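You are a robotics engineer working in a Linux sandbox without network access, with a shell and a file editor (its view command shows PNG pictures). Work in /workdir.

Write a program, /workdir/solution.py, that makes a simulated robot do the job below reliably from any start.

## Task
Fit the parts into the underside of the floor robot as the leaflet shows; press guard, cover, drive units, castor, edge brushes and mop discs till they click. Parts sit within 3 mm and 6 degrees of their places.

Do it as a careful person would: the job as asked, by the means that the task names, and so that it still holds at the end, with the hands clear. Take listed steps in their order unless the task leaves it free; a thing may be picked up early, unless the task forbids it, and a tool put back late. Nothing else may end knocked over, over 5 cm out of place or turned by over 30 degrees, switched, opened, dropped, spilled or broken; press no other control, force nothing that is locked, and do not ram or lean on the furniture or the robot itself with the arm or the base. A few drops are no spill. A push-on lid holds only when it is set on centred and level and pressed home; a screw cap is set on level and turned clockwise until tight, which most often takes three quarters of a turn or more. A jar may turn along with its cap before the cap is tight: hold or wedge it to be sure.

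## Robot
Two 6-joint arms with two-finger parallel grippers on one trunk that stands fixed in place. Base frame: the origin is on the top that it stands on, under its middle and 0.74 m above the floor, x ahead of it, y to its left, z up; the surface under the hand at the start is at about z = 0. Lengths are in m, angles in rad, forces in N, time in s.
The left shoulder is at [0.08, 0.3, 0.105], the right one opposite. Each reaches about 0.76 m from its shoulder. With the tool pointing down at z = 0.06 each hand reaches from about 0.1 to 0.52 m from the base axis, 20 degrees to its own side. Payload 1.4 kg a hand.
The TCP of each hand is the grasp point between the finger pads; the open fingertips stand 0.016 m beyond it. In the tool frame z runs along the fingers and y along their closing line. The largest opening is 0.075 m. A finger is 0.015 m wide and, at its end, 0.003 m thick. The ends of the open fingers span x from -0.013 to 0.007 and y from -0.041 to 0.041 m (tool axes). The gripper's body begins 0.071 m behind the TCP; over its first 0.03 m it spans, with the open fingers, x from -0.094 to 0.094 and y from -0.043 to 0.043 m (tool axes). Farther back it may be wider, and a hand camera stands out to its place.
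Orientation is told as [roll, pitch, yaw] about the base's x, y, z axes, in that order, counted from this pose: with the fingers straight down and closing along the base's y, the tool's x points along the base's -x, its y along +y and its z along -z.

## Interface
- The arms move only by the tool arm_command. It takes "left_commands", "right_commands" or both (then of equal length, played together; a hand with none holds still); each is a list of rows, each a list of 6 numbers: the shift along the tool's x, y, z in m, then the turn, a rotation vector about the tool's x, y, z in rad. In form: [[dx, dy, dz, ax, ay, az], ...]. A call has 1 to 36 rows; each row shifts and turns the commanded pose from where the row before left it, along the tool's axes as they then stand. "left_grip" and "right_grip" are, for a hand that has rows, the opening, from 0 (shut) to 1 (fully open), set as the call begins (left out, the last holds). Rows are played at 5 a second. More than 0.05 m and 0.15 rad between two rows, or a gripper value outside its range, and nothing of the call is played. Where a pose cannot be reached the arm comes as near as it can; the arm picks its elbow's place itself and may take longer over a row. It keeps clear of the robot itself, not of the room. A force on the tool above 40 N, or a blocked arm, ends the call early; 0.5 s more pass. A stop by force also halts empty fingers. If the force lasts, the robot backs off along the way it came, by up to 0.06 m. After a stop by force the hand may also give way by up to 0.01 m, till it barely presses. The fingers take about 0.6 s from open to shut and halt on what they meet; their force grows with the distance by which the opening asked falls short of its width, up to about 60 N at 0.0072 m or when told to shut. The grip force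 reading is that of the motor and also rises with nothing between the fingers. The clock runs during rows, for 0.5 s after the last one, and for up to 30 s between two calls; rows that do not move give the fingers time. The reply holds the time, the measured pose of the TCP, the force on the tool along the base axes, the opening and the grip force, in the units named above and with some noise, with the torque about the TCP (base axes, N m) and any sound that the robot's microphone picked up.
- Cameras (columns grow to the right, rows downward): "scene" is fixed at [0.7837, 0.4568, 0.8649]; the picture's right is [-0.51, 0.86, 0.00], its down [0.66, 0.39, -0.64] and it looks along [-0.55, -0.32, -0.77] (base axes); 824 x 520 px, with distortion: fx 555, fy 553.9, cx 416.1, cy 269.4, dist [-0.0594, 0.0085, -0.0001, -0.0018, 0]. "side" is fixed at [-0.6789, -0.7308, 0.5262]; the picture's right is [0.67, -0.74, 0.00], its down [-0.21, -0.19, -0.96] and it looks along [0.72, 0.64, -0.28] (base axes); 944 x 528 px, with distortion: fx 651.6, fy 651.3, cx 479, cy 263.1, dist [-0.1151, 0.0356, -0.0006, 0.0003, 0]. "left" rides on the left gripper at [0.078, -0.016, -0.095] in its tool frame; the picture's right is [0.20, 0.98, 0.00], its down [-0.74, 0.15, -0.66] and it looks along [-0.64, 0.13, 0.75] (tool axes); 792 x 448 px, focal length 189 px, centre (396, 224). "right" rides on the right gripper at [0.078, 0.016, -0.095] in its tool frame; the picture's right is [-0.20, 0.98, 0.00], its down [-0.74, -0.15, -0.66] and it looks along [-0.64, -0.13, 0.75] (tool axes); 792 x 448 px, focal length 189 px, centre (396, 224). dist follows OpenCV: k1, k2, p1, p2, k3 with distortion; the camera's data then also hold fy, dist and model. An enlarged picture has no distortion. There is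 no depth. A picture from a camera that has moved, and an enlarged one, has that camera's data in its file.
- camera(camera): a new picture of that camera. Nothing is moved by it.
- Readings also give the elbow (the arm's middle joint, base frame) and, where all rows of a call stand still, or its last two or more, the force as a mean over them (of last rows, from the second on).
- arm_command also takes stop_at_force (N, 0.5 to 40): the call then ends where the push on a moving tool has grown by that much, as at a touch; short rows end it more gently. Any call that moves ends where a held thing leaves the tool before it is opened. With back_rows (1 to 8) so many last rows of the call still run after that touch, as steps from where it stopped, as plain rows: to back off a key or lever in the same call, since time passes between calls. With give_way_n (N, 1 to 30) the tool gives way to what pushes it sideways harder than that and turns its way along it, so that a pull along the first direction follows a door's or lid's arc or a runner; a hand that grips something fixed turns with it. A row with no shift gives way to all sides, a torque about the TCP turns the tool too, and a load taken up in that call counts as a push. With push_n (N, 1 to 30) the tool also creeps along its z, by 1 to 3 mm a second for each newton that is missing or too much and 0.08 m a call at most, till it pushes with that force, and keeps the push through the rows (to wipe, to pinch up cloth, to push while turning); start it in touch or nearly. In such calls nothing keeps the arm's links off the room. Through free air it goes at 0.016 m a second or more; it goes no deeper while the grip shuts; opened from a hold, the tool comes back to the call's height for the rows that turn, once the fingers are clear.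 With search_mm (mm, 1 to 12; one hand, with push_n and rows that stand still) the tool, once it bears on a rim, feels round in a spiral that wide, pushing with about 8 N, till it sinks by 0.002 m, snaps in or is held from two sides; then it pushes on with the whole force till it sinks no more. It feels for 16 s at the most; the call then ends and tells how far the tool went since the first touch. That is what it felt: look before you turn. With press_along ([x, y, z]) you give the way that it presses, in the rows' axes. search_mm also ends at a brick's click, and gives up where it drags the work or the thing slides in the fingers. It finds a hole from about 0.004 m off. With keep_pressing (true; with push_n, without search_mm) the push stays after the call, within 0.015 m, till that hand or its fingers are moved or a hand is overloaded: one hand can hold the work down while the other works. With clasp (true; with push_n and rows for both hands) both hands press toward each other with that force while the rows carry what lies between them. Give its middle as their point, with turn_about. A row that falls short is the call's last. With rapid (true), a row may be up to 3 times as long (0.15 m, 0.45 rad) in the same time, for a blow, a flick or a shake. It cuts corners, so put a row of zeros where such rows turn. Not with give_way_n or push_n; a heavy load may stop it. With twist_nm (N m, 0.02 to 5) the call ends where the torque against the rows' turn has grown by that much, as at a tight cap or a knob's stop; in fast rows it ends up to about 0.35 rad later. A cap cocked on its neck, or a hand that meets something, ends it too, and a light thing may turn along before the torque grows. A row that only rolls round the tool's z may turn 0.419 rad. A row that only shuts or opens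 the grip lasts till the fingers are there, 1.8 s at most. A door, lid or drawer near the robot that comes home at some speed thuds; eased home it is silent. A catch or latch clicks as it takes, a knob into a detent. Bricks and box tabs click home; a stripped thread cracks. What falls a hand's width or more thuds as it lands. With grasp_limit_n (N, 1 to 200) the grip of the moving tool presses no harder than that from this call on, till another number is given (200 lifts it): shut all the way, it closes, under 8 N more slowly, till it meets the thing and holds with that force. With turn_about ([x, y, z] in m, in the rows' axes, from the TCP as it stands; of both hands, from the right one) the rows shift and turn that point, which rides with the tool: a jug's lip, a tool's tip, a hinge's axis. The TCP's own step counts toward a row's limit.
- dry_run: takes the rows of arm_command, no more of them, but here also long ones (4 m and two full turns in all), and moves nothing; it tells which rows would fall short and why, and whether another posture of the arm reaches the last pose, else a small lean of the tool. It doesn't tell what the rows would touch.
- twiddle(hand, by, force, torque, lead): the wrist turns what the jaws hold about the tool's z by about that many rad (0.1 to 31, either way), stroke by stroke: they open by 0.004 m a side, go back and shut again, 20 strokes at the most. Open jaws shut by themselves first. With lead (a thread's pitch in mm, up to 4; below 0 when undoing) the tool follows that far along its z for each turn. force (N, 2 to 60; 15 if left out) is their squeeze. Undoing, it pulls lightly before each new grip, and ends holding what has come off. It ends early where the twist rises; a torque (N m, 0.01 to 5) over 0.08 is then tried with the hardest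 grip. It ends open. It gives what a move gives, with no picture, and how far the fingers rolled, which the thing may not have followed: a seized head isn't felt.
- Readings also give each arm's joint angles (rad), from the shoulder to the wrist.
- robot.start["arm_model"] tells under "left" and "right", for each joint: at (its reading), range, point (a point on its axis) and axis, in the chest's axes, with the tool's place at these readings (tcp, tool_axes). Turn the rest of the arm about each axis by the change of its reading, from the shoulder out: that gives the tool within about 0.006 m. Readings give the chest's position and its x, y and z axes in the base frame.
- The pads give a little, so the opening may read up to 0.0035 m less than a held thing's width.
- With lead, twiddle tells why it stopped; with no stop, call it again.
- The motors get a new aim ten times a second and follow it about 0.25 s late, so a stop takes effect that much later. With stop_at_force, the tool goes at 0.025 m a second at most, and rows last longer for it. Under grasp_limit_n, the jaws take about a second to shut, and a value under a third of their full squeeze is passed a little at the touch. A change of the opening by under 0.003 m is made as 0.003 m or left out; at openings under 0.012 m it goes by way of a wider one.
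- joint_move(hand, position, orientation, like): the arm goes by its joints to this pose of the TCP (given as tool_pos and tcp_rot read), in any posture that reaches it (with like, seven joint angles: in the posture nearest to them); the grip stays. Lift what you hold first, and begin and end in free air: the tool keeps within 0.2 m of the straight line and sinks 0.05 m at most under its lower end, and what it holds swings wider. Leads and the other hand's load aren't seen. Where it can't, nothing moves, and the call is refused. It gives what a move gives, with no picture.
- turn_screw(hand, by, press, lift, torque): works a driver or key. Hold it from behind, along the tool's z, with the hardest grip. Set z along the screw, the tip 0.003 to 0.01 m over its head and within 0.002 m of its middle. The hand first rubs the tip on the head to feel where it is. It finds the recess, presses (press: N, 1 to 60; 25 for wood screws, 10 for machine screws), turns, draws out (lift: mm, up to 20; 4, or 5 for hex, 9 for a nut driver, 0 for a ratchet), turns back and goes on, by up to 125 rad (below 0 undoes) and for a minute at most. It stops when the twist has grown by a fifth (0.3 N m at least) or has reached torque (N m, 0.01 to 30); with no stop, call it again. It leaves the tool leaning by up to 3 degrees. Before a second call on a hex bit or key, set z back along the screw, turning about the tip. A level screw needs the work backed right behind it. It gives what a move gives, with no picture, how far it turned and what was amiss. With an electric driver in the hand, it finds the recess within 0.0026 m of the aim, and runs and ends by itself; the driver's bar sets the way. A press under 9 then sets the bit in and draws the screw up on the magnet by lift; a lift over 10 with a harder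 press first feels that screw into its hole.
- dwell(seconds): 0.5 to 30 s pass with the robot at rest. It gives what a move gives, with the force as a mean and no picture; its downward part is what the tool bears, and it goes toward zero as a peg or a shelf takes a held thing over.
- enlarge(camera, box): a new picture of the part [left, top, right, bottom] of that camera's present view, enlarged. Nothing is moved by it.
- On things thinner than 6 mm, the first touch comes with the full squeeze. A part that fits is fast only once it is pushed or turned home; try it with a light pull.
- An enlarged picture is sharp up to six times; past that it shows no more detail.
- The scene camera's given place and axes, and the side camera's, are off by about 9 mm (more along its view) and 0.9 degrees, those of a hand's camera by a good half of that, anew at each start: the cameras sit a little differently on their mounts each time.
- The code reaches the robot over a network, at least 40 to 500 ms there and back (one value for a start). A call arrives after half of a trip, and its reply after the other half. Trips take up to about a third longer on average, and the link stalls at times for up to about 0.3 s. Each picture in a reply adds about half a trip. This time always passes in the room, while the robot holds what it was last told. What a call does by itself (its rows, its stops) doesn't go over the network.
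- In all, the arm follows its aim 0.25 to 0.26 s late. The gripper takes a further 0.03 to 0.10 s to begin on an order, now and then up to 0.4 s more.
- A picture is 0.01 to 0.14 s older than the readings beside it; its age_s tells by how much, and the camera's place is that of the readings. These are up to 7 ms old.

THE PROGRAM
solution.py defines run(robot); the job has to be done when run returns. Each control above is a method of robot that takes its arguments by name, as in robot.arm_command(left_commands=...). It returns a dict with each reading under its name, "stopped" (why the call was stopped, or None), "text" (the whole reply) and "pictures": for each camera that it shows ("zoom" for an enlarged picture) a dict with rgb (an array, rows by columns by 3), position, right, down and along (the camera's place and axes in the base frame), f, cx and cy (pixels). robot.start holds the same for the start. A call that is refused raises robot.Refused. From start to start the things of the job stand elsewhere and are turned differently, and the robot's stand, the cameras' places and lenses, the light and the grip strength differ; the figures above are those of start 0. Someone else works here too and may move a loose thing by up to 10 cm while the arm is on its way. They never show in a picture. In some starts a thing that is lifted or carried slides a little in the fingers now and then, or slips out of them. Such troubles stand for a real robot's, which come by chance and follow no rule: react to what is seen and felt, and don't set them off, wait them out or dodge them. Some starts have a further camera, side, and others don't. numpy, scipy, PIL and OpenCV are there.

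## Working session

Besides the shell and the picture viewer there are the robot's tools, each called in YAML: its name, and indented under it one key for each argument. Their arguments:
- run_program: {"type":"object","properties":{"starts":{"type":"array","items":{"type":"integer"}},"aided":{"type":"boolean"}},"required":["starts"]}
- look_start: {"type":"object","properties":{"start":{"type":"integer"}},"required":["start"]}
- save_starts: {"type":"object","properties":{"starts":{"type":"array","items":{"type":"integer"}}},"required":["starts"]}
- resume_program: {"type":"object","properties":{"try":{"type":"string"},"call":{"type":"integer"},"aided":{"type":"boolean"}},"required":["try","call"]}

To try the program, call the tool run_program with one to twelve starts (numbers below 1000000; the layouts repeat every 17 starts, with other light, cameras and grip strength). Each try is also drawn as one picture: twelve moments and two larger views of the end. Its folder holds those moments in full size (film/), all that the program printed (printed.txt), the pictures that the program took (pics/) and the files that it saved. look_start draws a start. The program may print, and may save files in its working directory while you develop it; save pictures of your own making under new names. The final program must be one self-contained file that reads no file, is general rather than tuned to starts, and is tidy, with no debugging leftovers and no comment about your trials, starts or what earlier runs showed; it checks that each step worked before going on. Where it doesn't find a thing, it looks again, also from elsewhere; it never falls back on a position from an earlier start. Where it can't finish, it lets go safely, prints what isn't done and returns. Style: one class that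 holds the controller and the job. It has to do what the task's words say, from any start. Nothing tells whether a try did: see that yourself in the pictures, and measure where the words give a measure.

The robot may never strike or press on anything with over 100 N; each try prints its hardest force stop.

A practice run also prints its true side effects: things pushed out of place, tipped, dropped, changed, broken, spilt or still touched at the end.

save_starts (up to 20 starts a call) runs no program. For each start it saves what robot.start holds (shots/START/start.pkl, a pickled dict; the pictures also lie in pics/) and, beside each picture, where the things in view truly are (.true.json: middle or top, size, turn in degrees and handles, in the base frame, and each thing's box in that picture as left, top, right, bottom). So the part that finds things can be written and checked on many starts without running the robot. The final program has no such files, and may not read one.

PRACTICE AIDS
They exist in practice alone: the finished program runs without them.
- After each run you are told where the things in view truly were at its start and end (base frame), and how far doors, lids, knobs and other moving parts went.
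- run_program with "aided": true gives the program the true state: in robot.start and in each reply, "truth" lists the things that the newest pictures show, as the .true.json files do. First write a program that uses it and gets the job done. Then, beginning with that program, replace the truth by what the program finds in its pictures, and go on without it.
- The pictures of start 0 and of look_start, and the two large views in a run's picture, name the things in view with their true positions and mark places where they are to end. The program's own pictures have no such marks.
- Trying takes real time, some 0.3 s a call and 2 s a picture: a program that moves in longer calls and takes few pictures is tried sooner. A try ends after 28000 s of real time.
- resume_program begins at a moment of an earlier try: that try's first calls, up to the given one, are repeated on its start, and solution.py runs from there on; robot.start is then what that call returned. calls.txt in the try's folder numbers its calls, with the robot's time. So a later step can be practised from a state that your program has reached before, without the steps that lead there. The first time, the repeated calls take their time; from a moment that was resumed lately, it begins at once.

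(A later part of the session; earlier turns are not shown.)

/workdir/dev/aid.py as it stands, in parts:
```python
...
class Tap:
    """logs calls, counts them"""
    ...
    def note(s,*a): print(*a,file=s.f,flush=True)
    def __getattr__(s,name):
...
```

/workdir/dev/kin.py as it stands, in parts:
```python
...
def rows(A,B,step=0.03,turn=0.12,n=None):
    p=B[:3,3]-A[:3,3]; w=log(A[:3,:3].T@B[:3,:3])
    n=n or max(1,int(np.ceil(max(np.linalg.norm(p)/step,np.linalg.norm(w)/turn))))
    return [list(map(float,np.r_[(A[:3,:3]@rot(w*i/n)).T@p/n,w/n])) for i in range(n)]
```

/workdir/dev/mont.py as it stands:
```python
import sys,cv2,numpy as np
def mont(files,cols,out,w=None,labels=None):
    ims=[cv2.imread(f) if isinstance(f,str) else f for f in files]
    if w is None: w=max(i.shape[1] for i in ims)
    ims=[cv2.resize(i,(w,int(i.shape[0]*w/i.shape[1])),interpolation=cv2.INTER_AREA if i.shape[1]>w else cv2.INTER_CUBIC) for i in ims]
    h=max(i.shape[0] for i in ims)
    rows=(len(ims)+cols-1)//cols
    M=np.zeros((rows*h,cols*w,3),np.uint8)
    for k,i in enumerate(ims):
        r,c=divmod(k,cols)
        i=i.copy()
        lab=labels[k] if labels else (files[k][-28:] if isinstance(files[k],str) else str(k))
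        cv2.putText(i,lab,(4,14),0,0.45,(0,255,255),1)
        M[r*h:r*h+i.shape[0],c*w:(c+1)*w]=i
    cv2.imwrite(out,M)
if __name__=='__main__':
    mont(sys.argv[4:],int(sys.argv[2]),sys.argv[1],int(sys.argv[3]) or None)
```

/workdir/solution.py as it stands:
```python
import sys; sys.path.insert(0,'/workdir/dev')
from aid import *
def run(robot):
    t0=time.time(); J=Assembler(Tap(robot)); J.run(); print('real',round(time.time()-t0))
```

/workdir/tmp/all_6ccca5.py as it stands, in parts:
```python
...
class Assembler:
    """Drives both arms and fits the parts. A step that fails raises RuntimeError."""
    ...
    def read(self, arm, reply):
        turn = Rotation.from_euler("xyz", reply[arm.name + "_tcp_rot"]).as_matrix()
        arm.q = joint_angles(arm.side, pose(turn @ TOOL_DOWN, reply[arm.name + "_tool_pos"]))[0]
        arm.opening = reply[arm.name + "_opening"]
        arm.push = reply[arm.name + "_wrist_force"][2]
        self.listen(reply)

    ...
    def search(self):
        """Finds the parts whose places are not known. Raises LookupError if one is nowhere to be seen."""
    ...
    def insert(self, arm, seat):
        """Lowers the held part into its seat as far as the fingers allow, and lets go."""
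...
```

View /workdir/tmp/a.png

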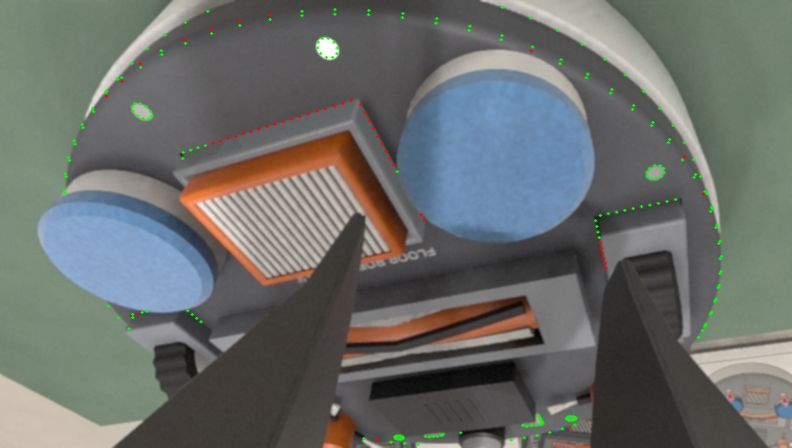

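```bash
cd /workdir; cat > dev/slips2.py <<'EOF'
import glob,re
for f in sorted(glob.glob('/workdir/runs/0[234]*/log.txt')):
    L=open(f).read().split('\n'); part=''; rows=None; picks=0
    for i,l in enumerate(L):
        m=re.match(r'>> \d+ ([a-z ]+) (left|right) grip.*from \[(.*?)\] tilt (\d+)',l)
        if m: part=m.group(1); frm=m.group(3); t0=m.group(4)
        if 'grasp_limit_n' in l: rows=[]; picks+=1; continue
        m=re.search(r'_commands=(\d+)',l)
        if m and rows is not None:
            if 'left the tool' in l:
                z=l.split(' z ')[1].split()[0]; r=re.search(r'row (\d+)',l)
                nxt=[x for x in L[i:] if ' found '+part in x][:1]
                print(f.split('/')[3][:3]+f.split('/')[3][9:],part[:9],'pick',picks,'rows',rows[:6],r and r.group(1),'/',m.group(1),'z',z,'t',t0,'->',nxt[0].split()[-2] if nxt else None)
            rows.append(int(m.group(1)))
EOF
python dev/slips2.py
```

```text
025126 drive uni pick 14 rows [] 10 / 10 z 76.0 t 90 -> 90
025135 brush rol pick 1 rows [10] 11 / 17 z 184.0 t 19 -> 1
026152 brush rol pick 1 rows [] 8 / 10 z 78.6 t 18 -> 9
028148 drive uni pick 9 rows [10] 5 / 7 z 134.5 t 0 -> 3
028152 battery pick 4 rows [] 8 / 10 z 86.0 t 0 -> 2
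028152 drive uni pick 7 rows [10] 7 / 7 z 139.2 t 90 -> 90
028163 mop disc pick 17 rows [10] 8 / 19 z 124.3 t 0 -> 1
029174 drive uni pick 7 rows [] 8 / 10 z 86.5 t 0 -> 3
029176 drive uni pick 7 rows [10, 8] 28 / 36 z 70.9 t 90 -> 0
033205 brush rol pick 1 rows [] 10 / 10 z 87.6 t 8 -> 5
033205 brush rol pick 2 rows [] 8 / 10 z 86.8 t 5 -> 5
033205 edge brus pick 18 rows [10] 7 / 20 z 101.0 t 0 -> 12
033212 drive uni pick 11 rows [10] 5 / 5 z 141.9 t 0 -> 90
033219 dust box pick 14 rows [] 8 / 10 z 91.6 t 0 -> 1
033219 dust box pick 15 rows [10] 6 / 6 z 185.8 t 0 -> 16
034223 brush rol pick 1 rows [10] 9 / 20 z 147.1 t 0 -> 0
034223 drive uni pick 9 rows [10] 5 / 5 z 154.5 t 0 -> 90
034230 drive uni pick 8 rows [10] 6 / 6 z 141.3 t 90 -> 2
034234 drive uni pick 5 rows [] 9 / 10 z 84.5 t 90 -> 87
037250 brush rol pick 2 rows [] 10 / 10 z 77.2 t 0 -> 8
037261 battery pick 4 rows [] 9 / 10 z 90.5 t 0 -> 4
037261 castor pick 15 rows [10] 11 / 12 z 244.3 t 0 -> 90
037271 drive uni pick 11 rows [10] 4 / 4 z 129.7 t 0 -> 88
037271 drive uni pick 12 rows [] 10 / 10 z 84.0 t 90 -> 88
039272 drive uni pick 7 rows [10] 6 / 6 z 128.2 t 90 -> 1
039272 castor pick 9 rows [10, 27] 6 / 7 z 62.9 t 90 -> 89
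039276 drive uni pick 10 rows [10] 7 / 12 z 132.9 t 0 -> 90
039276 castor pick 14 rows [] 8 / 10 z 63.8 t 90 -> 90
039278 drive uni pick 6 rows [] 7 / 10 z 73.2 t 87 -> 88
040285 drive uni pick 10 rows [] 8 / 10 z 79.4 t 0 -> 2
040285 drive uni pick 11 rows [10] 10 / 26 z 121.0 t 0 -> 89
040288 brush rol pick 1 rows [10] 9 / 25 z 116.4 t 18 -> 1
040291 filter pick 12 rows [] 10 / 10 z 84.7 t 1 -> 5
040292 brush rol pick 1 rows [] 9 / 10 z 80.3 t 15 -> 15
040292 battery pick 5 rows [10, 4] 8 / 11 z 166.6 t 0 -> 90
040292 drive uni pick 11 rows [10, 13] 5 / 5 z 69.4 t 94 -> 89
```

```bash
cd /workdir; cat > dev/stub_stress.py <<'EOF'
import sys; sys.path.insert(0,'/workdir/dev')
from aid import *
class Butter(Tap):
    """lets go of carried things now and then, to exercise the recovery"""
    def __init__(s,robot,chance):
        super().__init__(robot); s.rng=np.random.default_rng(int(os.getcwd().split('start')[-1])); s.left=None; s.chance=chance; s.J=None; s.count={}; s.kind=None; s.since=0
    def arm_command(s,**k):
        call=Tap.__getattr__(s,'arm_command'); h='left' if 'left_commands' in k else 'right'; rows=k[h+'_commands']
        arm=s.J.arms[h=='right']; kind=next((p.kind.name for p in s.J.parts if p.seat is None),None)
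        if kind!=s.kind: s.kind,s.since=kind,s.n
        if s.n-s.since>650: s.since=s.n; raise LookupError('harness: too long')
        if 'grasp_limit_n' in k:
            s.left=int(s.rng.integers(8,32)) if s.rng.random()<s.chance and s.count.get(kind,0)<2 else None
            return call(**k)
        if s.left is None or arm.part is None: return call(**k)
        if s.left>len(rows): s.left-=len(rows); return call(**k)
        r=call(**{h+'_commands':rows[:s.left]}); s.left=None
        if r['stopped']: return r
        s.count[kind]=s.count.get(kind,0)+1
        call(**{h+'_commands':[[0]*6]*3,h+'_grip':1.0}); r=dict(call(**{h+'_commands':[[0]*6]*4,h+'_grip':0.0}))
        r['stopped']='injected: the held thing left the tool'; s.note('>>',s.n,'INJECTED DROP',kind,np.round(r[h+'_tool_pos'],2)); return r
def run(robot):
    t0=time.time(); B=Butter(robot,0.55); J=B.J=Assembler(B); J.run(); print('real',round(time.time()-t0),'drops',sum(B.count.values()))
EOF
grep -n "os\b" dev/lib.py | head -3; cp dev/stub_stress.py solution.py
```

```text
1:import os
2:os.environ['OPENBLAS_NUM_THREADS']='1'
3:import glob,os
```

run_program:
  starts: [296,297,298,299,300,301,302,303,304,305,306,307]

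```text
start 296: the program ran to its end; ended at 4364 s after 1709 calls; force stops 0; side effects: robot battery was dropped, not set down; robot wheel0 was dropped, not set down; robot roller was dropped, not set down; picture: runs/041_start296/film.png
truly, at the start (base frame, m): floor robot middle [0.343, -0.23, 0.049], turned -90.0 degrees; brush roller middle [0.465, 0.099, 0.028], turned -63.0 degrees; battery pack middle [0.3, -0.015, 0.028], turned -90.0 degrees; dust box middle [0.33, -0.44, 0.029], turned -90.0 degrees; filter cassette middle [0.316, -0.626, 0.02], turned 25.0 degrees; roller guard middle [0.375, 0.04, 0.019], turned -90.0 degrees; battery cover middle [0.135, -0.03, 0.012], turned 32.0 degrees; drive unit middle [0.401, -0.436, 0.026], turned -171.0 degrees; edge brush middle [0.287, 0.1, 0.023], turned -90.0 degrees; mop disc middle [0.129, -0.487, 0.011], turned 80.0 degrees; drive unit middle [0.511, -0.489, 0.022], turned 0.0 degrees; edge brush middle [0.132, 0.119, 0.011], turned -35.0 degrees; mop disc middle [0.224, -0.506, 0.023], turned -47.0 degrees; ball castor middle [0.433, -0.599, 0.026], turned -7.0 degrees; floor robot board middle [0.335, -0.23, 0.006], turned -90.0 degrees; floor robot leaflet middle [0.605, -0.23, 0.133], turned -90.0 degrees
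truly, at the end (base frame, m): floor robot middle [0.343, -0.23, 0.049], turned -90.0 degrees; brush roller middle [0.341, -0.23, 0.076], turned -90.0 degrees; battery pack middle [0.411, -0.231, 0.066], turned 90.0 degrees; dust box middle [0.263, -0.23, 0.067], turned 90.0 degrees; filter cassette middle [0.263, -0.224, 0.089], turned 90.0 degrees; roller guard middle [0.341, -0.23, 0.081], turned -90.0 degrees; battery cover middle [0.411, -0.23, 0.08], turned 90.0 degrees; drive unit middle [0.339, -0.338, 0.077], turned -90.0 degrees; edge brush middle [0.287, 0.1, 0.023], turned -90.0 degrees; mop disc middle [0.129, -0.487, 0.011], turned 80.0 degrees; drive unit middle [0.339, -0.122, 0.077], turned 90.0 degrees; edge brush middle [0.132, 0.119, 0.011], turned -35.0 degrees; mop disc middle [0.224, -0.506, 0.023], turned -47.0 degrees; ball castor middle [0.459, -0.23, 0.073], turned 137.0 degrees; floor robot board middle [0.335, -0.23, 0.006], turned -90.0 degrees; grey goods tray middle [0.082, -0.53, -0.099], turned -90.0 degrees
truly, parts that move: teal card box back wall turns from 90 (shut) to 0 (open) degrees: -0 at the start, -0 to -0 on the way, -0 at the end; teal card box front wall turns from 90 (shut) to 0 (open) degrees: -0 at the start, -0 to -0 on the way, -0 at the end; teal card box inner wall turns from 90 (shut) to 0 (open) degrees: 0 at the start, 0 to 0 on the way, 0 at the end; teal card box lid flap turns from 90 (shut) to 0 (open) degrees: 0 at the start, 0 to 0 on the way, 0 at the end; teal card box right front ear turns from 90 (shut) to 0 (open) degrees: -0 at the start, -0 to -0 on the way, -0 at the end; teal card box lid turns from 90 (shut) to 0 (open) degrees: -0 at the start, -0 to -0 on the way, -0 at the end; teal card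 box right side turns from 90 (shut) to 0 (open) degrees: 0 at the start, 0 to 0 on the way, 0 at the end; teal card box right back ear turns from 90 (shut) to 0 (open) degrees: 0 at the start, 0 to 0 on the way, 0 at the end
Trying again: the right arm was stopped on its way.
Trying again: the right arm was stopped on its way.
Trying again: the right arm was stopped on its way.
Trying again: the right arm was stopped on its way.
Trying again: the battery cannot be brought to its place as it lies.
Trying again: the fingers do not get around the battery.
Trying again: the right arm was stopped on its way.
Trying again: the battery cover is not held as it should be.
Trying again: the right arm was stopped on its way.
Trying again: the right arm was stopped on its way.
Trying again: the right arm was stopped on its way.
Trying again: the right arm was stopped on its way.
Stopping: harness: too long.
Not fitted: filter, edge brush, edge brush, mop disc, mop disc.
real 3315 drops 10

start 297: the program ran to its end; ended at 4180 s after 1454 calls; force stops 0; side effects: none; picture: runs/041_start297/film.png
truly, at the start (base frame, m): floor robot middle [0.343, -0.13, 0.049], turned -90.0 degrees; brush roller middle [0.486, 0.168, 0.027], turned 127.0 degrees; battery pack middle [0.297, 0.118, 0.028], turned -173.0 degrees; dust box middle [0.33, -0.34, 0.029], turned -90.0 degrees; filter cassette middle [0.338, -0.513, 0.022], turned -16.0 degrees; roller guard middle [0.383, 0.182, 0.019], turned 92.0 degrees; battery cover middle [0.166, 0.137, 0.016], turned 46.0 degrees; drive unit middle [0.42, -0.324, 0.026], turned -8.0 degrees; edge brush middle [0.302, 0.219, 0.023], turned 108.0 degrees; mop disc middle [0.235, -0.335, 0.023], turned -90.0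 degrees; drive unit middle [0.336, -0.426, 0.026], turned -6.0 degrees; edge brush middle [0.144, -0.008, 0.013], turned -151.0 degrees; mop disc middle [0.187, -0.412, 0.023], turned 169.0 degrees; ball castor middle [0.452, -0.511, 0.026], turned 104.0 degrees; floor robot board middle [0.335, -0.13, 0.006], turned -90.0 degrees
truly, at the end (base frame, m): floor robot middle [0.343, -0.13, 0.049], turned -90.0 degrees; brush roller middle [0.341, -0.13, 0.076], turned -90.0 degrees; battery pack middle [0.411, -0.131, 0.066], turned -90.0 degrees; dust box middle [0.33, -0.34, 0.029], turned -90.0 degrees; filter cassette middle [0.338, -0.513, 0.022], turned -16.0 degrees; roller guard middle [0.341, -0.13, 0.081], turned -90.0 degrees; battery cover middle [0.411, -0.13, 0.08], turned -90.0 degrees; drive unit middle [0.42, -0.324, 0.026], turned -9.0 degrees; edge brush middle [0.302, 0.219, 0.023], turned 108.0 degrees; mop disc middle [0.235, -0.335, 0.023], turned -90.0 degrees; drive unit middle [0.389, -0.4, 0.047], turned -55.0 degrees; edge brush middle [0.143, -0.008, 0.013], turned -151.0 degrees; mop disc middle [0.187, -0.412, 0.023], turned 169.0 degrees; ball castor middle [0.451, -0.509, 0.026], turned 114.0 degrees; floor robot board middle [0.335, -0.13, 0.006], turned -90.0 degrees
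Trying again: the left arm was stopped on its way.
Trying again: the left arm was stopped on its way.
Trying again: the left arm was stopped on its way.
Trying again: the right arm was stopped on its way.
Trying again: the left arm was stopped on its way.
Trying again: the right arm was stopped on its way.
Trying again: the right arm was stopped on its way.
Trying again: the right arm was stopped on its way.
Trying again: the right arm was stopped on its way.
Trying again: the right arm was stopped on its way.
Stopping: harness: too long.
Not fitted: drive unit, drive unit, castor, dust box, filter, edge brush, edge brush, mop disc, mop disc.
real 3325 drops 9

start 298: the program ran to its end; ended at 2216 s after 728 calls; force stops 0; side effects: none; picture: runs/041_start298/film.png
truly, at the start (base frame, m): floor robot middle [0.343, 0.17, 0.049], turned -90.0 degrees; brush roller middle [0.49, 0.524, 0.027], turned -22.0 degrees; battery pack middle [0.3, 0.385, 0.028], turned -90.0 degrees; dust box middle [0.33, -0.04, 0.029], turned -90.0 degrees; filter cassette middle [0.309, -0.198, 0.022], turned -85.0 degrees; roller guard middle [0.375, 0.44, 0.019], turned -90.0 degrees; battery cover middle [0.163, 0.4, 0.015], turned 68.0 degrees; drive unit middle [0.454, -0.052, 0.026], turned -101.0 degrees; edge brush middle [0.303, 0.558, 0.023], turned -96.0 degrees; mop disc middle [0.235, -0.035, 0.023], turned -90.0 degrees; drive unit middle [0.388, -0.09, 0.026], turned 177.0 degrees; edge brush middle [0.157, 0.571, 0.014], turned 174.0 degrees; mop disc middle [0.137, -0.031, 0.011], turned 176.0 degrees; ball castor middle [0.458, -0.168, 0.026], turned 176.0 degrees
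truly, at the end (base frame, m): floor robot middle [0.343, 0.17, 0.049], turned -90.0 degrees; brush roller middle [0.341, 0.17, 0.076], turned -90.0 degrees; battery pack middle [0.505, 0.215, 0.027], turned -90.0 degrees; dust box middle [0.33, -0.04, 0.029], turned -90.0 degrees; filter cassette middle [0.314, -0.193, 0.022], turned -85.0 degrees; roller guard middle [0.341, 0.17, 0.081], turned -90.0 degrees; battery cover middle [0.162, 0.4, 0.015], turned 69.0 degrees; drive unit middle [0.454, -0.052, 0.026], turned -97.0 degrees; edge brush middle [0.303, 0.558, 0.023], turned -96.0 degrees; mop disc middle [0.235, -0.035, 0.023], turned -90.0 degrees; drive unit middle [0.388, -0.091, 0.026], turned 177.0 degrees; edge brush middle [0.157, 0.571, 0.014], turned 174.0 degrees; mop disc middle [0.137, -0.031, 0.011], turned 176.0 degrees; ball castor middle [0.458, -0.168, 0.026], turned 176.0 degrees; floor robot board middle [0.335, 0.17, 0.006], turned -90.0 degrees
Trying again: the left arm was stopped on its way.
Trying again: the left arm was stopped on its way.
Trying again: the left arm was stopped on its way.
Trying again: the left arm was stopped on its way.
Trying again: the battery cannot be brought to its place as it lies.
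Trying again: the battery cannot be brought to its place as it lies.
Trying again: the battery cannot be brought to its place as it lies.
Trying again: the battery cannot be brought to its place as it lies.
Trying again: the battery cannot be brought to its place as it lies.
Trying again: the battery is not where it was.
Trying again: the battery cannot be brought to its place as it lies.
Trying again: the battery cannot be brought to its place as it lies.
Trying again: the battery cannot be brought to its place as it lies.
Trying again: the battery cannot be brought to its place as it lies.
Trying again: the battery cannot be brought to its place as it lies.
Trying again: the battery cannot be brought to its place as it lies.
Trying again: the battery is not where it was.
Trying again: the battery cannot be brought to its place as it lies.
Trying again: the battery cannot be brought to its place as it lies.
Trying again: the battery cannot be brought to its place as it lies.
Trying again: the battery cannot be brought to its place as it lies.
Trying again: the battery is not where it was.
Trying again: the battery cannot be brought to its place as it lies.
Trying again: the battery cannot be brought to its place as it lies.
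Trying again: the battery cannot be brought to its place as it lies.
Trying again: the battery cannot be brought to its place as it lies.
Trying again: the battery cannot be brought to its place as it lies.
Trying again: the battery is not where it was.
Stopping: the battery could not be fitted.
Not fitted: battery, battery cover, drive unit, drive unit, castor, dust box, filter, edge brush, edge brush, mop disc, mop disc.
real 2661 drops 4

start 299: the program ran to its end; ended at 4657 s after 1699 calls; force stops 0; side effects: none; picture: runs/041_start299/film.png
truly, at the start (base frame, m): floor robot middle [0.343, -0.23, 0.049], turned -90.0 degrees; brush roller middle [0.45, 0.04, 0.028], turned -90.0 degrees; battery pack middle [0.3, -0.015, 0.028], turned -90.0 degrees; dust box middle [0.33, -0.44, 0.029], turned -90.0 degrees; filter cassette middle [0.344, -0.591, 0.022], turned 16.0 degrees; roller guard middle [0.375, 0.04, 0.019], turned -90.0 degrees; battery cover middle [0.072, -0.111, 0.006], turned -47.0 degrees; drive unit middle [0.435, -0.42, 0.039], turned -90.0 degrees; edge brush middle [0.287, 0.1, 0.023], turned -90.0 degrees; mop disc middle [0.197, -0.445, 0.023], turned -150.0 degrees; drive unit middle [0.429, -0.634, 0.023], turned -90.0 degrees; edge brush middle [0.161, 0.095, 0.016], turned -26.0 degrees; mop disc middle [0.222, -0.544, 0.023], turned -36.0 degrees; ball castor middle [0.486, -0.549, 0.026], turned -127.0 degrees; floor robot board middle [0.335, -0.23, 0.006], turned -90.0 degrees
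truly, at the end (base frame, m): floor robot middle [0.343, -0.23, 0.049], turned -90.0 degrees; brush roller middle [0.341, -0.23, 0.076], turned -90.0 degrees; battery pack middle [0.411, -0.23, 0.066], turned 90.0 degrees; dust box middle [0.263, -0.23, 0.067], turned 90.0 degrees; filter cassette middle [0.264, -0.231, 0.084], turned 90.0 degrees; roller guard middle [0.341, -0.23, 0.081], turned -90.0 degrees; battery cover middle [0.411, -0.23, 0.08], turned -91.0 degrees; drive unit middle [0.339, -0.122, 0.077], turned -90.0 degrees; edge brush middle [0.506, -0.218, 0.019], turned -131.0 degrees; mop disc middle [0.197, -0.445, 0.023], turned -150.0 degrees; drive unit middle [0.339, -0.338, 0.077], turned -90.0 degrees; edge brush middle [0.159, 0.095, 0.016], turned -26.0 degrees; mop disc middle [0.222, -0.544, 0.023], turned -36.0 degrees; ball castor middle [0.459, -0.23, 0.073], turned -170.0 degrees; floor robot board middle [0.335, -0.23, 0.006], turned -90.0 degrees
Trying again: the roller guard is not where it was.
Trying again: the left arm was stopped on its way.
Trying again: the battery cover is not held as it should be.
Trying again: the fingers do not get around the battery cover.
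Trying again: the fingers do not get around the battery cover.
Trying again: the battery cover is not held as it should be.
Trying again: the fingers do not get around the battery cover.
Trying again: the right arm was stopped on its way.
Trying again: the right arm was stopped on its way.
Trying again: the left arm was stopped on its way.
Trying again: the left arm was stopped on its way.
Trying again: the right arm was stopped on its way.
Stopping: a edge brush was not found.
Not fitted: edge brush, edge brush, mop disc, mop disc.
real 3374 drops 8

start 300: the program ran to its end; ended at 1899 s after 592 calls; force stops 0; side effects: none; picture: runs/041_start300/film.png
truly, at the start (base frame, m): floor robot middle [0.343, 0.17, 0.049], turned -90.0 degrees; brush roller middle [0.503, 0.521, 0.025], turned -61.0 degrees; battery pack middle [0.3, 0.385, 0.028], turned -90.0 degrees; dust box middle [0.337, -0.034, 0.029], turned -81.0 degrees; filter cassette middle [0.345, -0.126, 0.022], turned -52.0 degrees; roller guard middle [0.384, 0.447, 0.019], turned -96.0 degrees; battery cover middle [0.13, 0.066, 0.006], turned 81.0 degrees; drive unit middle [0.435, -0.02, 0.039], turned -90.0 degrees; edge brush middle [0.287, 0.5, 0.023], turned -90.0 degrees; mop disc middle [0.167, -0.031, 0.02], turned 116.0 degrees; drive unit middle [0.362, -0.232, 0.024], turned -90.0 degrees; edge brush middle [0.12, 0.46, 0.011], turned -125.0 degrees; mop disc middle [0.2, -0.146, 0.023], turned 126.0 degrees; ball castor middle [0.442, -0.1, 0.026], turned 127.0 degrees; floor robot board middle [0.335, 0.17, 0.006], turned -90.0 degrees; floor robot leaflet middle [0.609, 0.175, 0.133], turned -91.0 degrees
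truly, at the end (base frame, m): floor robot middle [0.343, 0.17, 0.049], turned -90.0 degrees; brush roller middle [0.341, 0.17, 0.076], turned -90.0 degrees; battery pack middle [0.455, 0.36, 0.028], turned 111.0 degrees; dust box middle [0.337, -0.034, 0.029], turned -81.0 degrees; filter cassette middle [0.345, -0.126, 0.022], turned -52.0 degrees; roller guard middle [0.341, 0.17, 0.081], turned 90.0 degrees; battery cover middle [0.13, 0.066, 0.006], turned 81.0 degrees; drive unit middle [0.435, -0.02, 0.039], turned -90.0 degrees; edge brush middle [0.287, 0.5, 0.023], turned -90.0 degrees; mop disc middle [0.168, -0.03, 0.02], turned 116.0 degrees; drive unit middle [0.363, -0.233, 0.023], turned -90.0 degrees; edge brush middle [0.12, 0.46, 0.011], turned -125.0 degrees; mop disc middle [0.2, -0.146, 0.023], turned 126.0 degrees; ball castor middle [0.441, -0.099, 0.026], turned 123.0 degrees; floor robot board middle [0.335, 0.17, 0.006], turned -90.0 degrees
truly, parts that move: teal card box right back ear turns from 90 (shut) to 0 (open) degrees: 0 at the start, 0 to 0 on the way, 0 at the end; teal card box right side turns from 90 (shut) to 0 (open) degrees: 0 at the start, 0 to 0 on the way, 0 at the end; teal card box right front ear turns from 90 (shut) to 0 (open) degrees: -0 at the start, -0 to -0 on the way, -0 at the end; teal card box right lid wing turns from 90 (shut) to 0 (open) degrees: 0 at the start, 0 to 0 on the way, 0 at the end
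Trying again: the left arm was stopped on its way.
Trying again: the left arm was stopped on its way.
Trying again: the left arm was stopped on its way.
Trying again: the battery cannot be brought to its place as it lies.
Trying again: the battery cannot be brought to its place as it lies.
Trying again: the battery cannot be brought to its place as it lies.
Trying again: the battery cannot be brought to its place as it lies.
Trying again: the battery cannot be brought to its place as it lies.
Trying again: the battery cannot be brought to its place as it lies.
Trying again: the battery cannot be brought to its place as it lies.
Trying again: the battery cannot be brought to its place as it lies.
Trying again: the battery cannot be brought to its place as it lies.
Trying again: the battery cannot be brought to its place as it lies.
Trying again: the battery cannot be brought to its place as it lies.
Trying again: the battery cannot be brought to its place as it lies.
Trying again: the battery cannot be brought to its place as it lies.
Trying again: the battery cannot be brought to its place as it lies.
Trying again: the battery cannot be brought to its place as it lies.
Trying again: the battery cannot be brought to its place as it lies.
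Trying again: the battery cannot be brought to its place as it lies.
Trying again: the battery cannot be brought to its place as it lies.
Trying again: the battery cannot be brought to its place as it lies.
Trying again: the battery cannot be brought to its place as it lies.
Trying again: the battery cannot be brought to its place as it lies.
Trying again: the battery cannot be brought to its place as it lies.
Trying again: the battery cannot be brought to its place as it lies.
Trying again: the battery cannot be brought to its place as it lies.
Trying again: the battery cannot be brought to its place as it lies.
Trying again: the battery cannot be brought to its place as it lies.
Trying again: the battery cannot be brought to its place as it lies.
Stopping: the battery could not be fitted.
Not fitted: battery, battery cover, drive unit, drive unit, castor, dust box, filter, edge brush, edge brush, mop disc, mop disc.
real 2218 drops 3

start 301: the program ran to its end; ended at 4141 s after 1396 calls; force stops 0; side effects: none; picture: runs/041_start301/film.png
truly, at the start (base frame, m): floor robot middle [0.343, -0.23, 0.049], turned -90.0 degrees; brush roller middle [0.481, 0.084, 0.027], turned -144.0 degrees; battery pack middle [0.3, -0.015, 0.028], turned -90.0 degrees; dust box middle [0.352, -0.446, 0.029], turned -92.0 degrees; filter cassette middle [0.355, -0.575, 0.022], turned -23.0 degrees; roller guard middle [0.375, 0.04, 0.019], turned -90.0 degrees; battery cover middle [0.082, -0.117, 0.006], turned 99.0 degrees; drive unit middle [0.451, -0.433, 0.026], turned 103.0 degrees; edge brush middle [0.287, 0.1, 0.023], turned -90.0 degrees; mop disc middle [0.14, -0.511, 0.011], turned 76.0 degrees; drive unit middle [0.435, -0.49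, 0.039], turned -90.0 degrees; edge brush middle [0.146, 0.042, 0.013], turned -23.0 degrees; mop disc middle [0.23, -0.488, 0.023], turned -168.0 degrees; ball castor middle [0.493, -0.567, 0.026], turned -121.0 degrees
truly, at the end (base frame, m): floor robot middle [0.343, -0.23, 0.049], turned -90.0 degrees; brush roller middle [0.341, -0.23, 0.076], turned -90.0 degrees; battery pack middle [0.411, -0.231, 0.066], turned 90.0 degrees; dust box middle [0.352, -0.446, 0.029], turned -91.0 degrees; filter cassette middle [0.355, -0.575, 0.022], turned -23.0 degrees; roller guard middle [0.341, -0.23, 0.081], turned -90.0 degrees; battery cover middle [0.411, -0.23, 0.08], turned 90.0 degrees; drive unit middle [0.339, -0.122, 0.077], turned 90.0 degrees; edge brush middle [0.287, 0.1, 0.023], turned -90.0 degrees; mop disc middle [0.14, -0.511, 0.011], turned 76.0 degrees; drive unit middle [0.339, -0.338, 0.077], turned -90.0 degrees; edge brush middle [0.144, 0.041, 0.013], turned -22.0 degrees; mop disc middle [0.23, -0.488, 0.023], turned -168.0 degrees; ball castor middle [0.503, -0.265, 0.024], turned 0.0 degrees; floor robot board middle [0.335, -0.23, 0.006], turned -90.0 degrees
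Trying again: the left arm was stopped on its way.
Trying again: the left arm was stopped on its way.
Trying again: the right arm was stopped on its way.
Trying again: the battery is not held as it should be.
Trying again: the right arm was stopped on its way.
Trying again: the left arm was stopped on its way.
Trying again: the right arm was stopped on its way.
Trying again: the right arm was stopped on its way.
Trying again: the right arm was stopped on its way.
Trying again: the castor cannot be brought to its place as it lies.
Trying again: the castor cannot be brought to its place as it lies.
Trying again: the castor cannot be brought to its place as it lies.
Trying again: the castor cannot be brought to its place as it lies.
Trying again: the castor cannot be brought to its place as it lies.
Trying again: the castor is not where it was.
Trying again: the castor cannot be brought to its place as it lies.
Trying again: the castor cannot be brought to its place as it lies.
Trying again: the castor is not where it was.
Trying again: the castor is not where it was.
Trying again: the castor cannot be brought to its place as it lies.
Trying again: the castor cannot be brought to its place as it lies.
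Trying again: the castor cannot be brought to its place as it lies.
Trying again: the castor is not where it was.
Trying again: the castor cannot be brought to its place as it lies.
Trying again: the castor is not where it was.
Trying again: the castor is not where it was.
Trying again: the castor cannot be brought to its place as it lies.
Trying again: the castor is not where it was.
Stopping: harness: too long.
Not fitted: castor, dust box, filter, edge brush, edge brush, mop disc, mop disc.
real 3639 drops 9

start 302: the program ran to its end; ended at 2861 s after 970 calls; force stops 0; side effects: none; picture: runs/041_start302/film.png
truly, at the start (base frame, m): floor robot middle [0.343, 0.17, 0.049], turned -90.0 degrees; brush roller middle [0.466, 0.536, 0.027], turned -69.0 degrees; battery pack middle [0.287, 0.409, 0.028], turned -81.0 degrees; dust box middle [0.33, -0.04, 0.029], turned -90.0 degrees; filter cassette middle [0.327, -0.18, 0.022], turned 79.0 degrees; roller guard middle [0.375, 0.44, 0.019], turned -90.0 degrees; battery cover middle [0.095, 0.466, 0.006], turned -85.0 degrees; drive unit middle [0.482, -0.027, 0.026], turned 0.0 degrees; edge brush middle [0.297, 0.521, 0.023], turned 157.0 degrees; mop disc middle [0.251, -0.03, 0.023], turned -15.0 degrees; drive unit middle [0.411, -0.084, 0.026], turned 29.0 degrees; edge brush middle [0.205, 0.364, 0.023], turned 151.0 degrees; mop disc middle [0.192, -0.144, 0.023], turned -63.0 degrees; ball castor middle [0.47, -0.13, 0.026], turned -132.0 degrees
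truly, at the end (base frame, m): floor robot middle [0.343, 0.17, 0.049], turned -90.0 degrees; brush roller middle [0.341, 0.169, 0.076], turned -90.0 degrees; battery pack middle [0.41, 0.17, 0.066], turned 90.0 degrees; dust box middle [0.33, -0.053, 0.029], turned -89.0 degrees; filter cassette middle [0.327, -0.18, 0.022], turned 79.0 degrees; roller guard middle [0.341, 0.17, 0.081], turned -90.0 degrees; battery cover middle [0.411, 0.17, 0.08], turned -90.0 degrees; drive unit middle [0.339, 0.278, 0.077], turned 90.0 degrees; edge brush middle [0.297, 0.521, 0.023], turned 157.0 degrees; mop disc middle [0.25, -0.034, 0.023], turned -13.0 degrees; drive unit middle [0.295, 0.002, 0.039], turned 87.0 degrees; edge brush middle [0.205, 0.364, 0.023], turned 151.0 degrees; mop disc middle [0.192, -0.144, 0.023], turned -63.0 degrees; ball castor middle [0.469, -0.129, 0.026], turned 150.0 degrees; floor robot board middle [0.335, 0.17, 0.006], turned -90.0 degrees
Trying again: the right arm was stopped on its way.
Trying again: something lies where the drive unit was to be set down.
Trying again: the left arm was stopped on its way.
Stopping: harness: too long.
Not fitted: drive unit, castor, dust box, filter, edge brush, edge brush, mop disc, mop disc.
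real 2812 drops 2

start 303: the program ran to its end; ended at 2262 s after 1079 calls; force stops 0; side effects: none; picture: runs/041_start303/film.png
truly, at the start (base frame, m): floor robot middle [0.343, 0.17, 0.049], turned -90.0 degrees; brush roller middle [0.45, 0.44, 0.028], turned -90.0 degrees; battery pack middle [0.296, 0.362, 0.028], turned -70.0 degrees; dust box middle [0.33, -0.04, 0.029], turned -90.0 degrees; filter cassette middle [0.43, -0.102, 0.022], turned -156.0 degrees; roller guard middle [0.379, 0.478, 0.019], turned -96.0 degrees; battery cover middle [0.183, 0.363, 0.018], turned -92.0 degrees; drive unit middle [0.435, -0.02, 0.039], turned -90.0 degrees; edge brush middle [0.285, 0.487, 0.023], turned -102.0 degrees; mop disc middle [0.132, -0.025, 0.011], turned 175.0 degrees; drive unit middle [0.337, -0.231, 0.024], turned -90.0 degrees; edge brush middle [0.184, 0.485, 0.023], turned -146.0 degrees; mop disc middle [0.238, -0.1, 0.023], turned -11.0 degrees; ball castor middle [0.393, -0.188, 0.026], turned -110.0 degrees; floor robot board middle [0.335, 0.17, 0.006], turned -90.0 degrees; floor robot leaflet middle [0.605, 0.17, 0.133], turned -90.0 degrees
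truly, at the end (base frame, m): floor robot middle [0.343, 0.17, 0.049], turned -90.0 degrees; brush roller middle [0.341, 0.17, 0.076], turned -90.0 degrees; battery pack middle [0.41, 0.171, 0.066], turned -90.0 degrees; dust box middle [0.263, 0.17, 0.067], turned -90.0 degrees; filter cassette middle [0.263, 0.17, 0.084], turned 90.0 degrees; roller guard middle [0.341, 0.17, 0.081], turned -90.0 degrees; battery cover middle [0.411, 0.17, 0.08], turned 90.0 degrees; drive unit middle [0.339, 0.278, 0.077], turned -90.0 degrees; edge brush middle [0.425, 0.094, 0.085], turned -175.0 degrees; mop disc middle [0.261, 0.101, 0.085], turned -137.0 degrees; drive unit middle [0.339, 0.062, 0.077], turned -90.0 degrees; edge brush middle [0.433, 0.251, 0.085], turned 67.0 degrees; mop disc middle [0.261, 0.239, 0.085], turned 111.0 degrees; ball castor middle [0.459, 0.17, 0.073], turned 139.0 degrees; floor robot board middle [0.335, 0.17, 0.006], turned -90.0 degrees
truly, parts that move: teal card box right back ear turns from 90 (shut) to 0 (open) degrees: 0 at the start, 0 to 0 on the way, 0 at the end; teal card box right front ear turns from 90 (shut) to 0 (open) degrees: -0 at the start, -0 to -0 on the way, -0 at the end; teal card box right side turns from 90 (shut) to 0 (open) degrees: 0 at the start, 0 to 0 on the way, 0 at the end
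Trying again: the left arm was stopped on its way.
Trying again: the left arm was stopped on its way.
Trying again: the left arm was stopped on its way.
Trying again: the left arm was stopped on its way.
Trying again: the battery cover is not held as it should be.
Trying again: the right arm was stopped on its way.
Trying again: the castor is not held as it should be.
Trying again: the dust box is not where it was.
Trying again: the right arm was stopped on its way.
Trying again: the right arm was stopped on its way.
Trying again: the left arm was stopped on its way.
All parts are fitted.
real 2274 drops 10

start 304: the program ran to its end; ended at 4230 s after 1456 calls; force stops 0; side effects: none; picture: runs/041_start304/film.png
truly, at the start (base frame, m): floor robot middle [0.338, 0.171, 0.049], turned -91.0 degrees; brush roller middle [0.447, 0.44, 0.028], turned -91.0 degrees; battery pack middle [0.297, 0.387, 0.028], turned -91.0 degrees; dust box middle [0.312, -0.04, 0.029], turned -100.0 degrees; filter cassette middle [0.392, -0.099, 0.022], turned -174.0 degrees; roller guard middle [0.372, 0.441, 0.019], turned -91.0 degrees; battery cover middle [0.152, 0.463, 0.014], turned -122.0 degrees; drive unit middle [0.458, -0.021, 0.026], turned 165.0 degrees; edge brush middle [0.284, 0.531, 0.023], turned -121.0 degrees; mop disc middle [0.152, -0.018, 0.018], turned -73.0 degrees; drive unit middle [0.333, -0.24, 0.018], turned -91.0 degrees; edge brush middle [0.141, 0.565, 0.013], turned -147.0 degrees; mop disc middle [0.152, -0.148, 0.018], turned 144.0 degrees; ball castor middle [0.474, -0.131, 0.026], turned -150.0 degrees; floor robot board middle [0.33, 0.171, 0.006], turned -91.0 degrees; floor robot leaflet middle [0.605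, 0.17, 0.133], turned -90.0 degrees
truly, at the end (base frame, m): floor robot middle [0.338, 0.171, 0.049], turned -91.0 degrees; brush roller middle [0.336, 0.171, 0.076], turned -91.0 degrees; battery pack middle [0.405, 0.171, 0.066], turned -90.0 degrees; dust box middle [0.312, -0.04, 0.029], turned -100.0 degrees; filter cassette middle [0.392, -0.099, 0.022], turned -174.0 degrees; roller guard middle [0.336, 0.171, 0.081], turned -91.0 degrees; battery cover middle [0.406, 0.171, 0.08], turned -90.0 degrees; drive unit middle [0.509, 0.16, 0.032], turned 0.0 degrees; edge brush middle [0.284, 0.531, 0.023], turned -121.0 degrees; mop disc middle [0.152, -0.019, 0.018], turned -74.0 degrees; drive unit middle [0.349, -0.306, 0.026], turned -8.0 degrees; edge brush middle [0.14, 0.564, 0.013], turned -147.0 degrees; mop disc middle [0.153, -0.148, 0.018], turned 144.0 degrees; ball castor middle [0.474, -0.131, 0.026], turned -150.0 degrees; floor robot board middle [0.33, 0.171, 0.006], turned -91.0 degrees
truly, parts that move: teal card box right side turns from 90 (shut) to 0 (open) degrees: 0 at the start, 0 to 0 on the way, 0 at the end; teal card box right front ear turns from 90 (shut) to 0 (open) degrees: -0 at the start, -0 to -0 on the way, -0 at the end
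Trying again: the left arm was stopped on its way.
Trying again: the left arm was stopped on its way.
Trying again: the battery cannot be brought to its place as it lies.
Trying again: the left arm was stopped on its way.
Trying again: the battery cover is not held as it should be.
Trying again: the fingers do not get around the battery cover.
Trying again: the fingers do not get around the battery cover.
Trying again: the fingers do not get around the battery cover.
Trying again: the fingers do not get around the battery cover.
Trying again: the fingers do not get around the battery cover.
Trying again: the fingers do not get around the battery cover.
Trying again: the fingers do not get around the battery cover.
Trying again: the fingers do not get around the battery cover.
Trying again: the fingers do not get around the battery cover.
Trying again: the fingers do not get around the battery cover.
Trying again: the fingers do not get around the battery cover.
Trying again: the fingers do not get around the battery cover.
Trying again: the fingers do not get around the battery cover.
Trying again: the fingers do not get around the battery cover.
Trying again: the fingers do not get around the battery cover.
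Trying again: the fingers do not get around the battery cover.
Trying again: the fingers do not get around the battery cover.
Trying again: the fingers do not get around the battery cover.
Trying again: the left arm was stopped on its way.
Trying again: the drive unit is not held as it should be.
Stopping: harness: too long.
Not fitted: drive unit, drive unit, castor, dust box, filter, edge brush, edge brush, mop disc, mop disc.
real 3349 drops 5

start 305: the program ran to its end; ended at 2647 s after 1280 calls; force stops 0; side effects: none; picture: runs/041_start305/film.png
truly, at the start (base frame, m): floor robot middle [0.343, -0.23, 0.049], turned -90.0 degrees; brush roller middle [0.5, 0.107, 0.026], turned 132.0 degrees; battery pack middle [0.303, 0.046, 0.028], turned -67.0 degrees; dust box middle [0.33, -0.44, 0.029], turned -90.0 degrees; filter cassette middle [0.351, -0.617, 0.022], turned 42.0 degrees; roller guard middle [0.375, 0.04, 0.019], turned -90.0 degrees; battery cover middle [0.143, -0.034, 0.013], turned 154.0 degrees; drive unit middle [0.456, -0.418, 0.026], turned 35.0 degrees; edge brush middle [0.292, 0.138, 0.023], turned -82.0 degrees; mop disc middle [0.139, -0.523, 0.011], turned -41.0 degrees; drive unit middle [0.444, -0.635, 0.023], turned -90.0 degrees; edge brush middle [0.205, 0.112, 0.023], turned 54.0 degrees; mop disc middle [0.253, -0.564, 0.023], turned 140.0 degrees; ball castor middle [0.385, -0.517, 0.026], turned 114.0 degrees; floor robot board middle [0.335, -0.23, 0.006], turned -90.0 degrees
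truly, at the end (base frame, m): floor robot middle [0.343, -0.23, 0.049], turned -90.0 degrees; brush roller middle [0.341, -0.23, 0.076], turned -90.0 degrees; battery pack middle [0.411, -0.23, 0.066], turned -90.0 degrees; dust box middle [0.263, -0.23, 0.067], turned -90.0 degrees; filter cassette middle [0.264, -0.23, 0.084], turned 90.0 degrees; roller guard middle [0.341, -0.23, 0.081], turned -90.0 degrees; battery cover middle [0.411, -0.23, 0.08], turned 90.0 degrees; drive unit middle [0.339, -0.338, 0.077], turned 90.0 degrees; edge brush middle [0.419, -0.143, 0.085], turned -110.0 degrees; mop disc middle [0.261, -0.161, 0.085], turned 35.0 degrees; drive unit middle [0.339, -0.122, 0.077], turned 90.0 degrees; edge brush middle [0.419, -0.317, 0.085], turned -63.0 degrees; mop disc middle [0.261, -0.299, 0.085], turned -129.0 degrees; ball castor middle [0.459, -0.23, 0.073], turned 162.0 degrees; floor robot board middle [0.335, -0.23, 0.006], turned -90.0 degrees
Trying again: the right arm was stopped on its way.
Trying again: the right arm was stopped on its way.
Trying again: the battery cover is not held as it should be.
Trying again: the drive unit is not held as it should be.
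Trying again: the left arm was stopped on its way.
Trying again: the drive unit is not where it was.
Trying again: the castor is not held as it should be.
Trying again: the right arm was stopped on its way.
Trying again: the dust box is not held as it should be.
Trying again: the right arm was stopped on its way.
Trying again: the right arm was stopped on its way.
Trying again: the right arm was stopped on its way.
All parts are fitted.
real 2428 drops 11

start 306: the program ran to its end; ended at 3473 s after 1334 calls; force stops 0; side effects: none; picture: runs/041_start306/film.png
truly, at the start (base frame, m): floor robot middle [0.343, 0.17, 0.049], turned -90.0 degrees; brush roller middle [0.455, 0.416, 0.028], turned 101.0 degrees; battery pack middle [0.292, 0.421, 0.028], turned 178.0 degrees; dust box middle [0.33, -0.04, 0.029], turned -90.0 degrees; filter cassette middle [0.485, -0.18, 0.022], turned -17.0 degrees; roller guard middle [0.375, 0.44, 0.019], turned -90.0 degrees; battery cover middle [0.195, 0.39, 0.018], turned 149.0 degrees; drive unit middle [0.435, -0.02, 0.039], turned -90.0 degrees; edge brush middle [0.287, 0.5, 0.023], turned -90.0 degrees; mop disc middle [0.144, -0.072, 0.011], turned -118.0 degrees; drive unit middle [0.427, -0.09, 0.026], turned 44.0 degrees; edge brush middle [0.207, 0.534, 0.023], turned -81.0 degrees; mop disc middle [0.256, -0.038, 0.023], turned -6.0 degrees; ball castor middle [0.382, -0.191, 0.026], turned -141.0 degrees; floor robot board middle [0.335, 0.17, 0.006], turned -90.0 degrees; floor robot leaflet middle [0.612, 0.173, 0.133], turned -91.0 degrees
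truly, at the end (base frame, m): floor robot middle [0.343, 0.17, 0.049], turned -90.0 degrees; brush roller middle [0.341, 0.17, 0.076], turned -90.0 degrees; battery pack middle [0.411, 0.17, 0.066], turned -90.0 degrees; dust box middle [0.261, 0.015, 0.045], turned 175.0 degrees; filter cassette middle [0.485, -0.18, 0.022], turned -17.0 degrees; roller guard middle [0.341, 0.17, 0.081], turned 89.0 degrees; battery cover middle [0.411, 0.17, 0.08], turned 90.0 degrees; drive unit middle [0.339, 0.062, 0.077], turned -90.0 degrees; edge brush middle [0.287, 0.5, 0.023], turned -90.0 degrees; mop disc middle [0.144, -0.072, 0.011], turned -118.0 degrees; drive unit middle [0.339, 0.278, 0.077], turned 90.0 degrees; edge brush middle [0.207, 0.534, 0.023], turned -81.0 degrees; mop disc middle [0.256, -0.038, 0.023], turned -7.0 degrees; ball castor middle [0.459, 0.17, 0.073], turned -161.0 degrees; floor robot board middle [0.335, 0.17, 0.006], turned -90.0 degrees
Trying again: the brush roller is not held as it should be.
Trying again: the left arm was stopped on its way.
Trying again: the left arm was stopped on its way.
Trying again: the drive unit is not held as it should be.
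Trying again: the right arm was stopped on its way.
Trying again: the right arm was stopped on its way.
Trying again: the left arm was stopped on its way.
Trying again: the left arm was stopped on its way.
Stopping: harness: too long.
Not fitted: dust box, filter, edge brush, edge brush, mop disc, mop disc.
real 2517 drops 8

start 307: the program ran to its end; ended at 5613 s after 2263 calls; force stops 0; side effects: none; picture: runs/041_start307/film.png
truly, at the start (base frame, m): floor robot middle [0.337, -0.132, 0.049], turned -91.0 degrees; brush roller middle [0.5, 0.19, 0.025], turned -109.0 degrees; battery pack middle [0.297, 0.083, 0.028], turned -91.0 degrees; dust box middle [0.334, -0.329, 0.029], turned -179.0 degrees; filter cassette middle [0.454, -0.394, 0.022], turned -27.0 degrees; roller guard middle [0.373, 0.137, 0.019], turned -91.0 degrees; battery cover middle [0.167, 0.085, 0.017], turned 18.0 degrees; drive unit middle [0.426, -0.324, 0.039], turned -91.0 degrees; edge brush middle [0.293, 0.221, 0.023], turned -118.0 degrees; mop disc middle [0.223, -0.467, 0.023], turned -178.0 degrees; drive unit middle [0.495, -0.511, 0.024], turned -9.0 degrees; edge brush middle [0.186, 0.249, 0.023], turned 122.0 degrees; mop disc middle [0.137, -0.443, 0.011], turned 72.0 degrees; ball castor middle [0.309, -0.425, 0.026], turned 59.0 degrees; floor robot board middle [0.329, -0.132, 0.006], turned -91.0 degrees
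truly, at the end (base frame, m): floor robot middle [0.337, -0.132, 0.049], turned -91.0 degrees; brush roller middle [0.335, -0.132, 0.076], turned -91.0 degrees; battery pack middle [0.406, -0.133, 0.066], turned -91.0 degrees; dust box middle [0.257, -0.131, 0.067], turned -91.0 degrees; filter cassette middle [0.257, -0.131, 0.084], turned 89.0 degrees; roller guard middle [0.335, -0.132, 0.081], turned -91.0 degrees; battery cover middle [0.408, -0.134, 0.088], turned 90.0 degrees; drive unit middle [0.332, -0.24, 0.077], turned 89.0 degrees; edge brush middle [0.417, -0.043, 0.085], turned -150.0 degrees; mop disc middle [0.254, -0.2, 0.085], turned -105.0 degrees; drive unit middle [0.335, -0.024, 0.077], turned -91.0 degrees; edge brush middle [0.42, -0.225, 0.085], turned 10.0 degrees; mop disc middle [0.215, -0.283, 0.023], turned 71.0 degrees; ball castor middle [0.453, -0.134, 0.073], turned -20.0 degrees
Trying again: the right arm was stopped on its way.
Trying again: the battery cover does not go in.
Trying again: the battery cover does not go in.
Trying again: the battery cover is not held as it should be.
Trying again: the battery cover does not go in.
Trying again: the right arm was stopped on its way.
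Trying again: the castor is not held as it should be.
Trying again: the left arm was stopped on its way.
Trying again: the castor is not where it was.
Trying again: the right arm was stopped on its way.
Trying again: the right arm was stopped on its way.
Trying again: the left arm was stopped on its way.
Trying again: the right arm was stopped on its way.
Trying again: the right arm was stopped on its way.
Stopping: a mop disc was not found.
Not fitted: mop disc.
real 3625 drops 10
```

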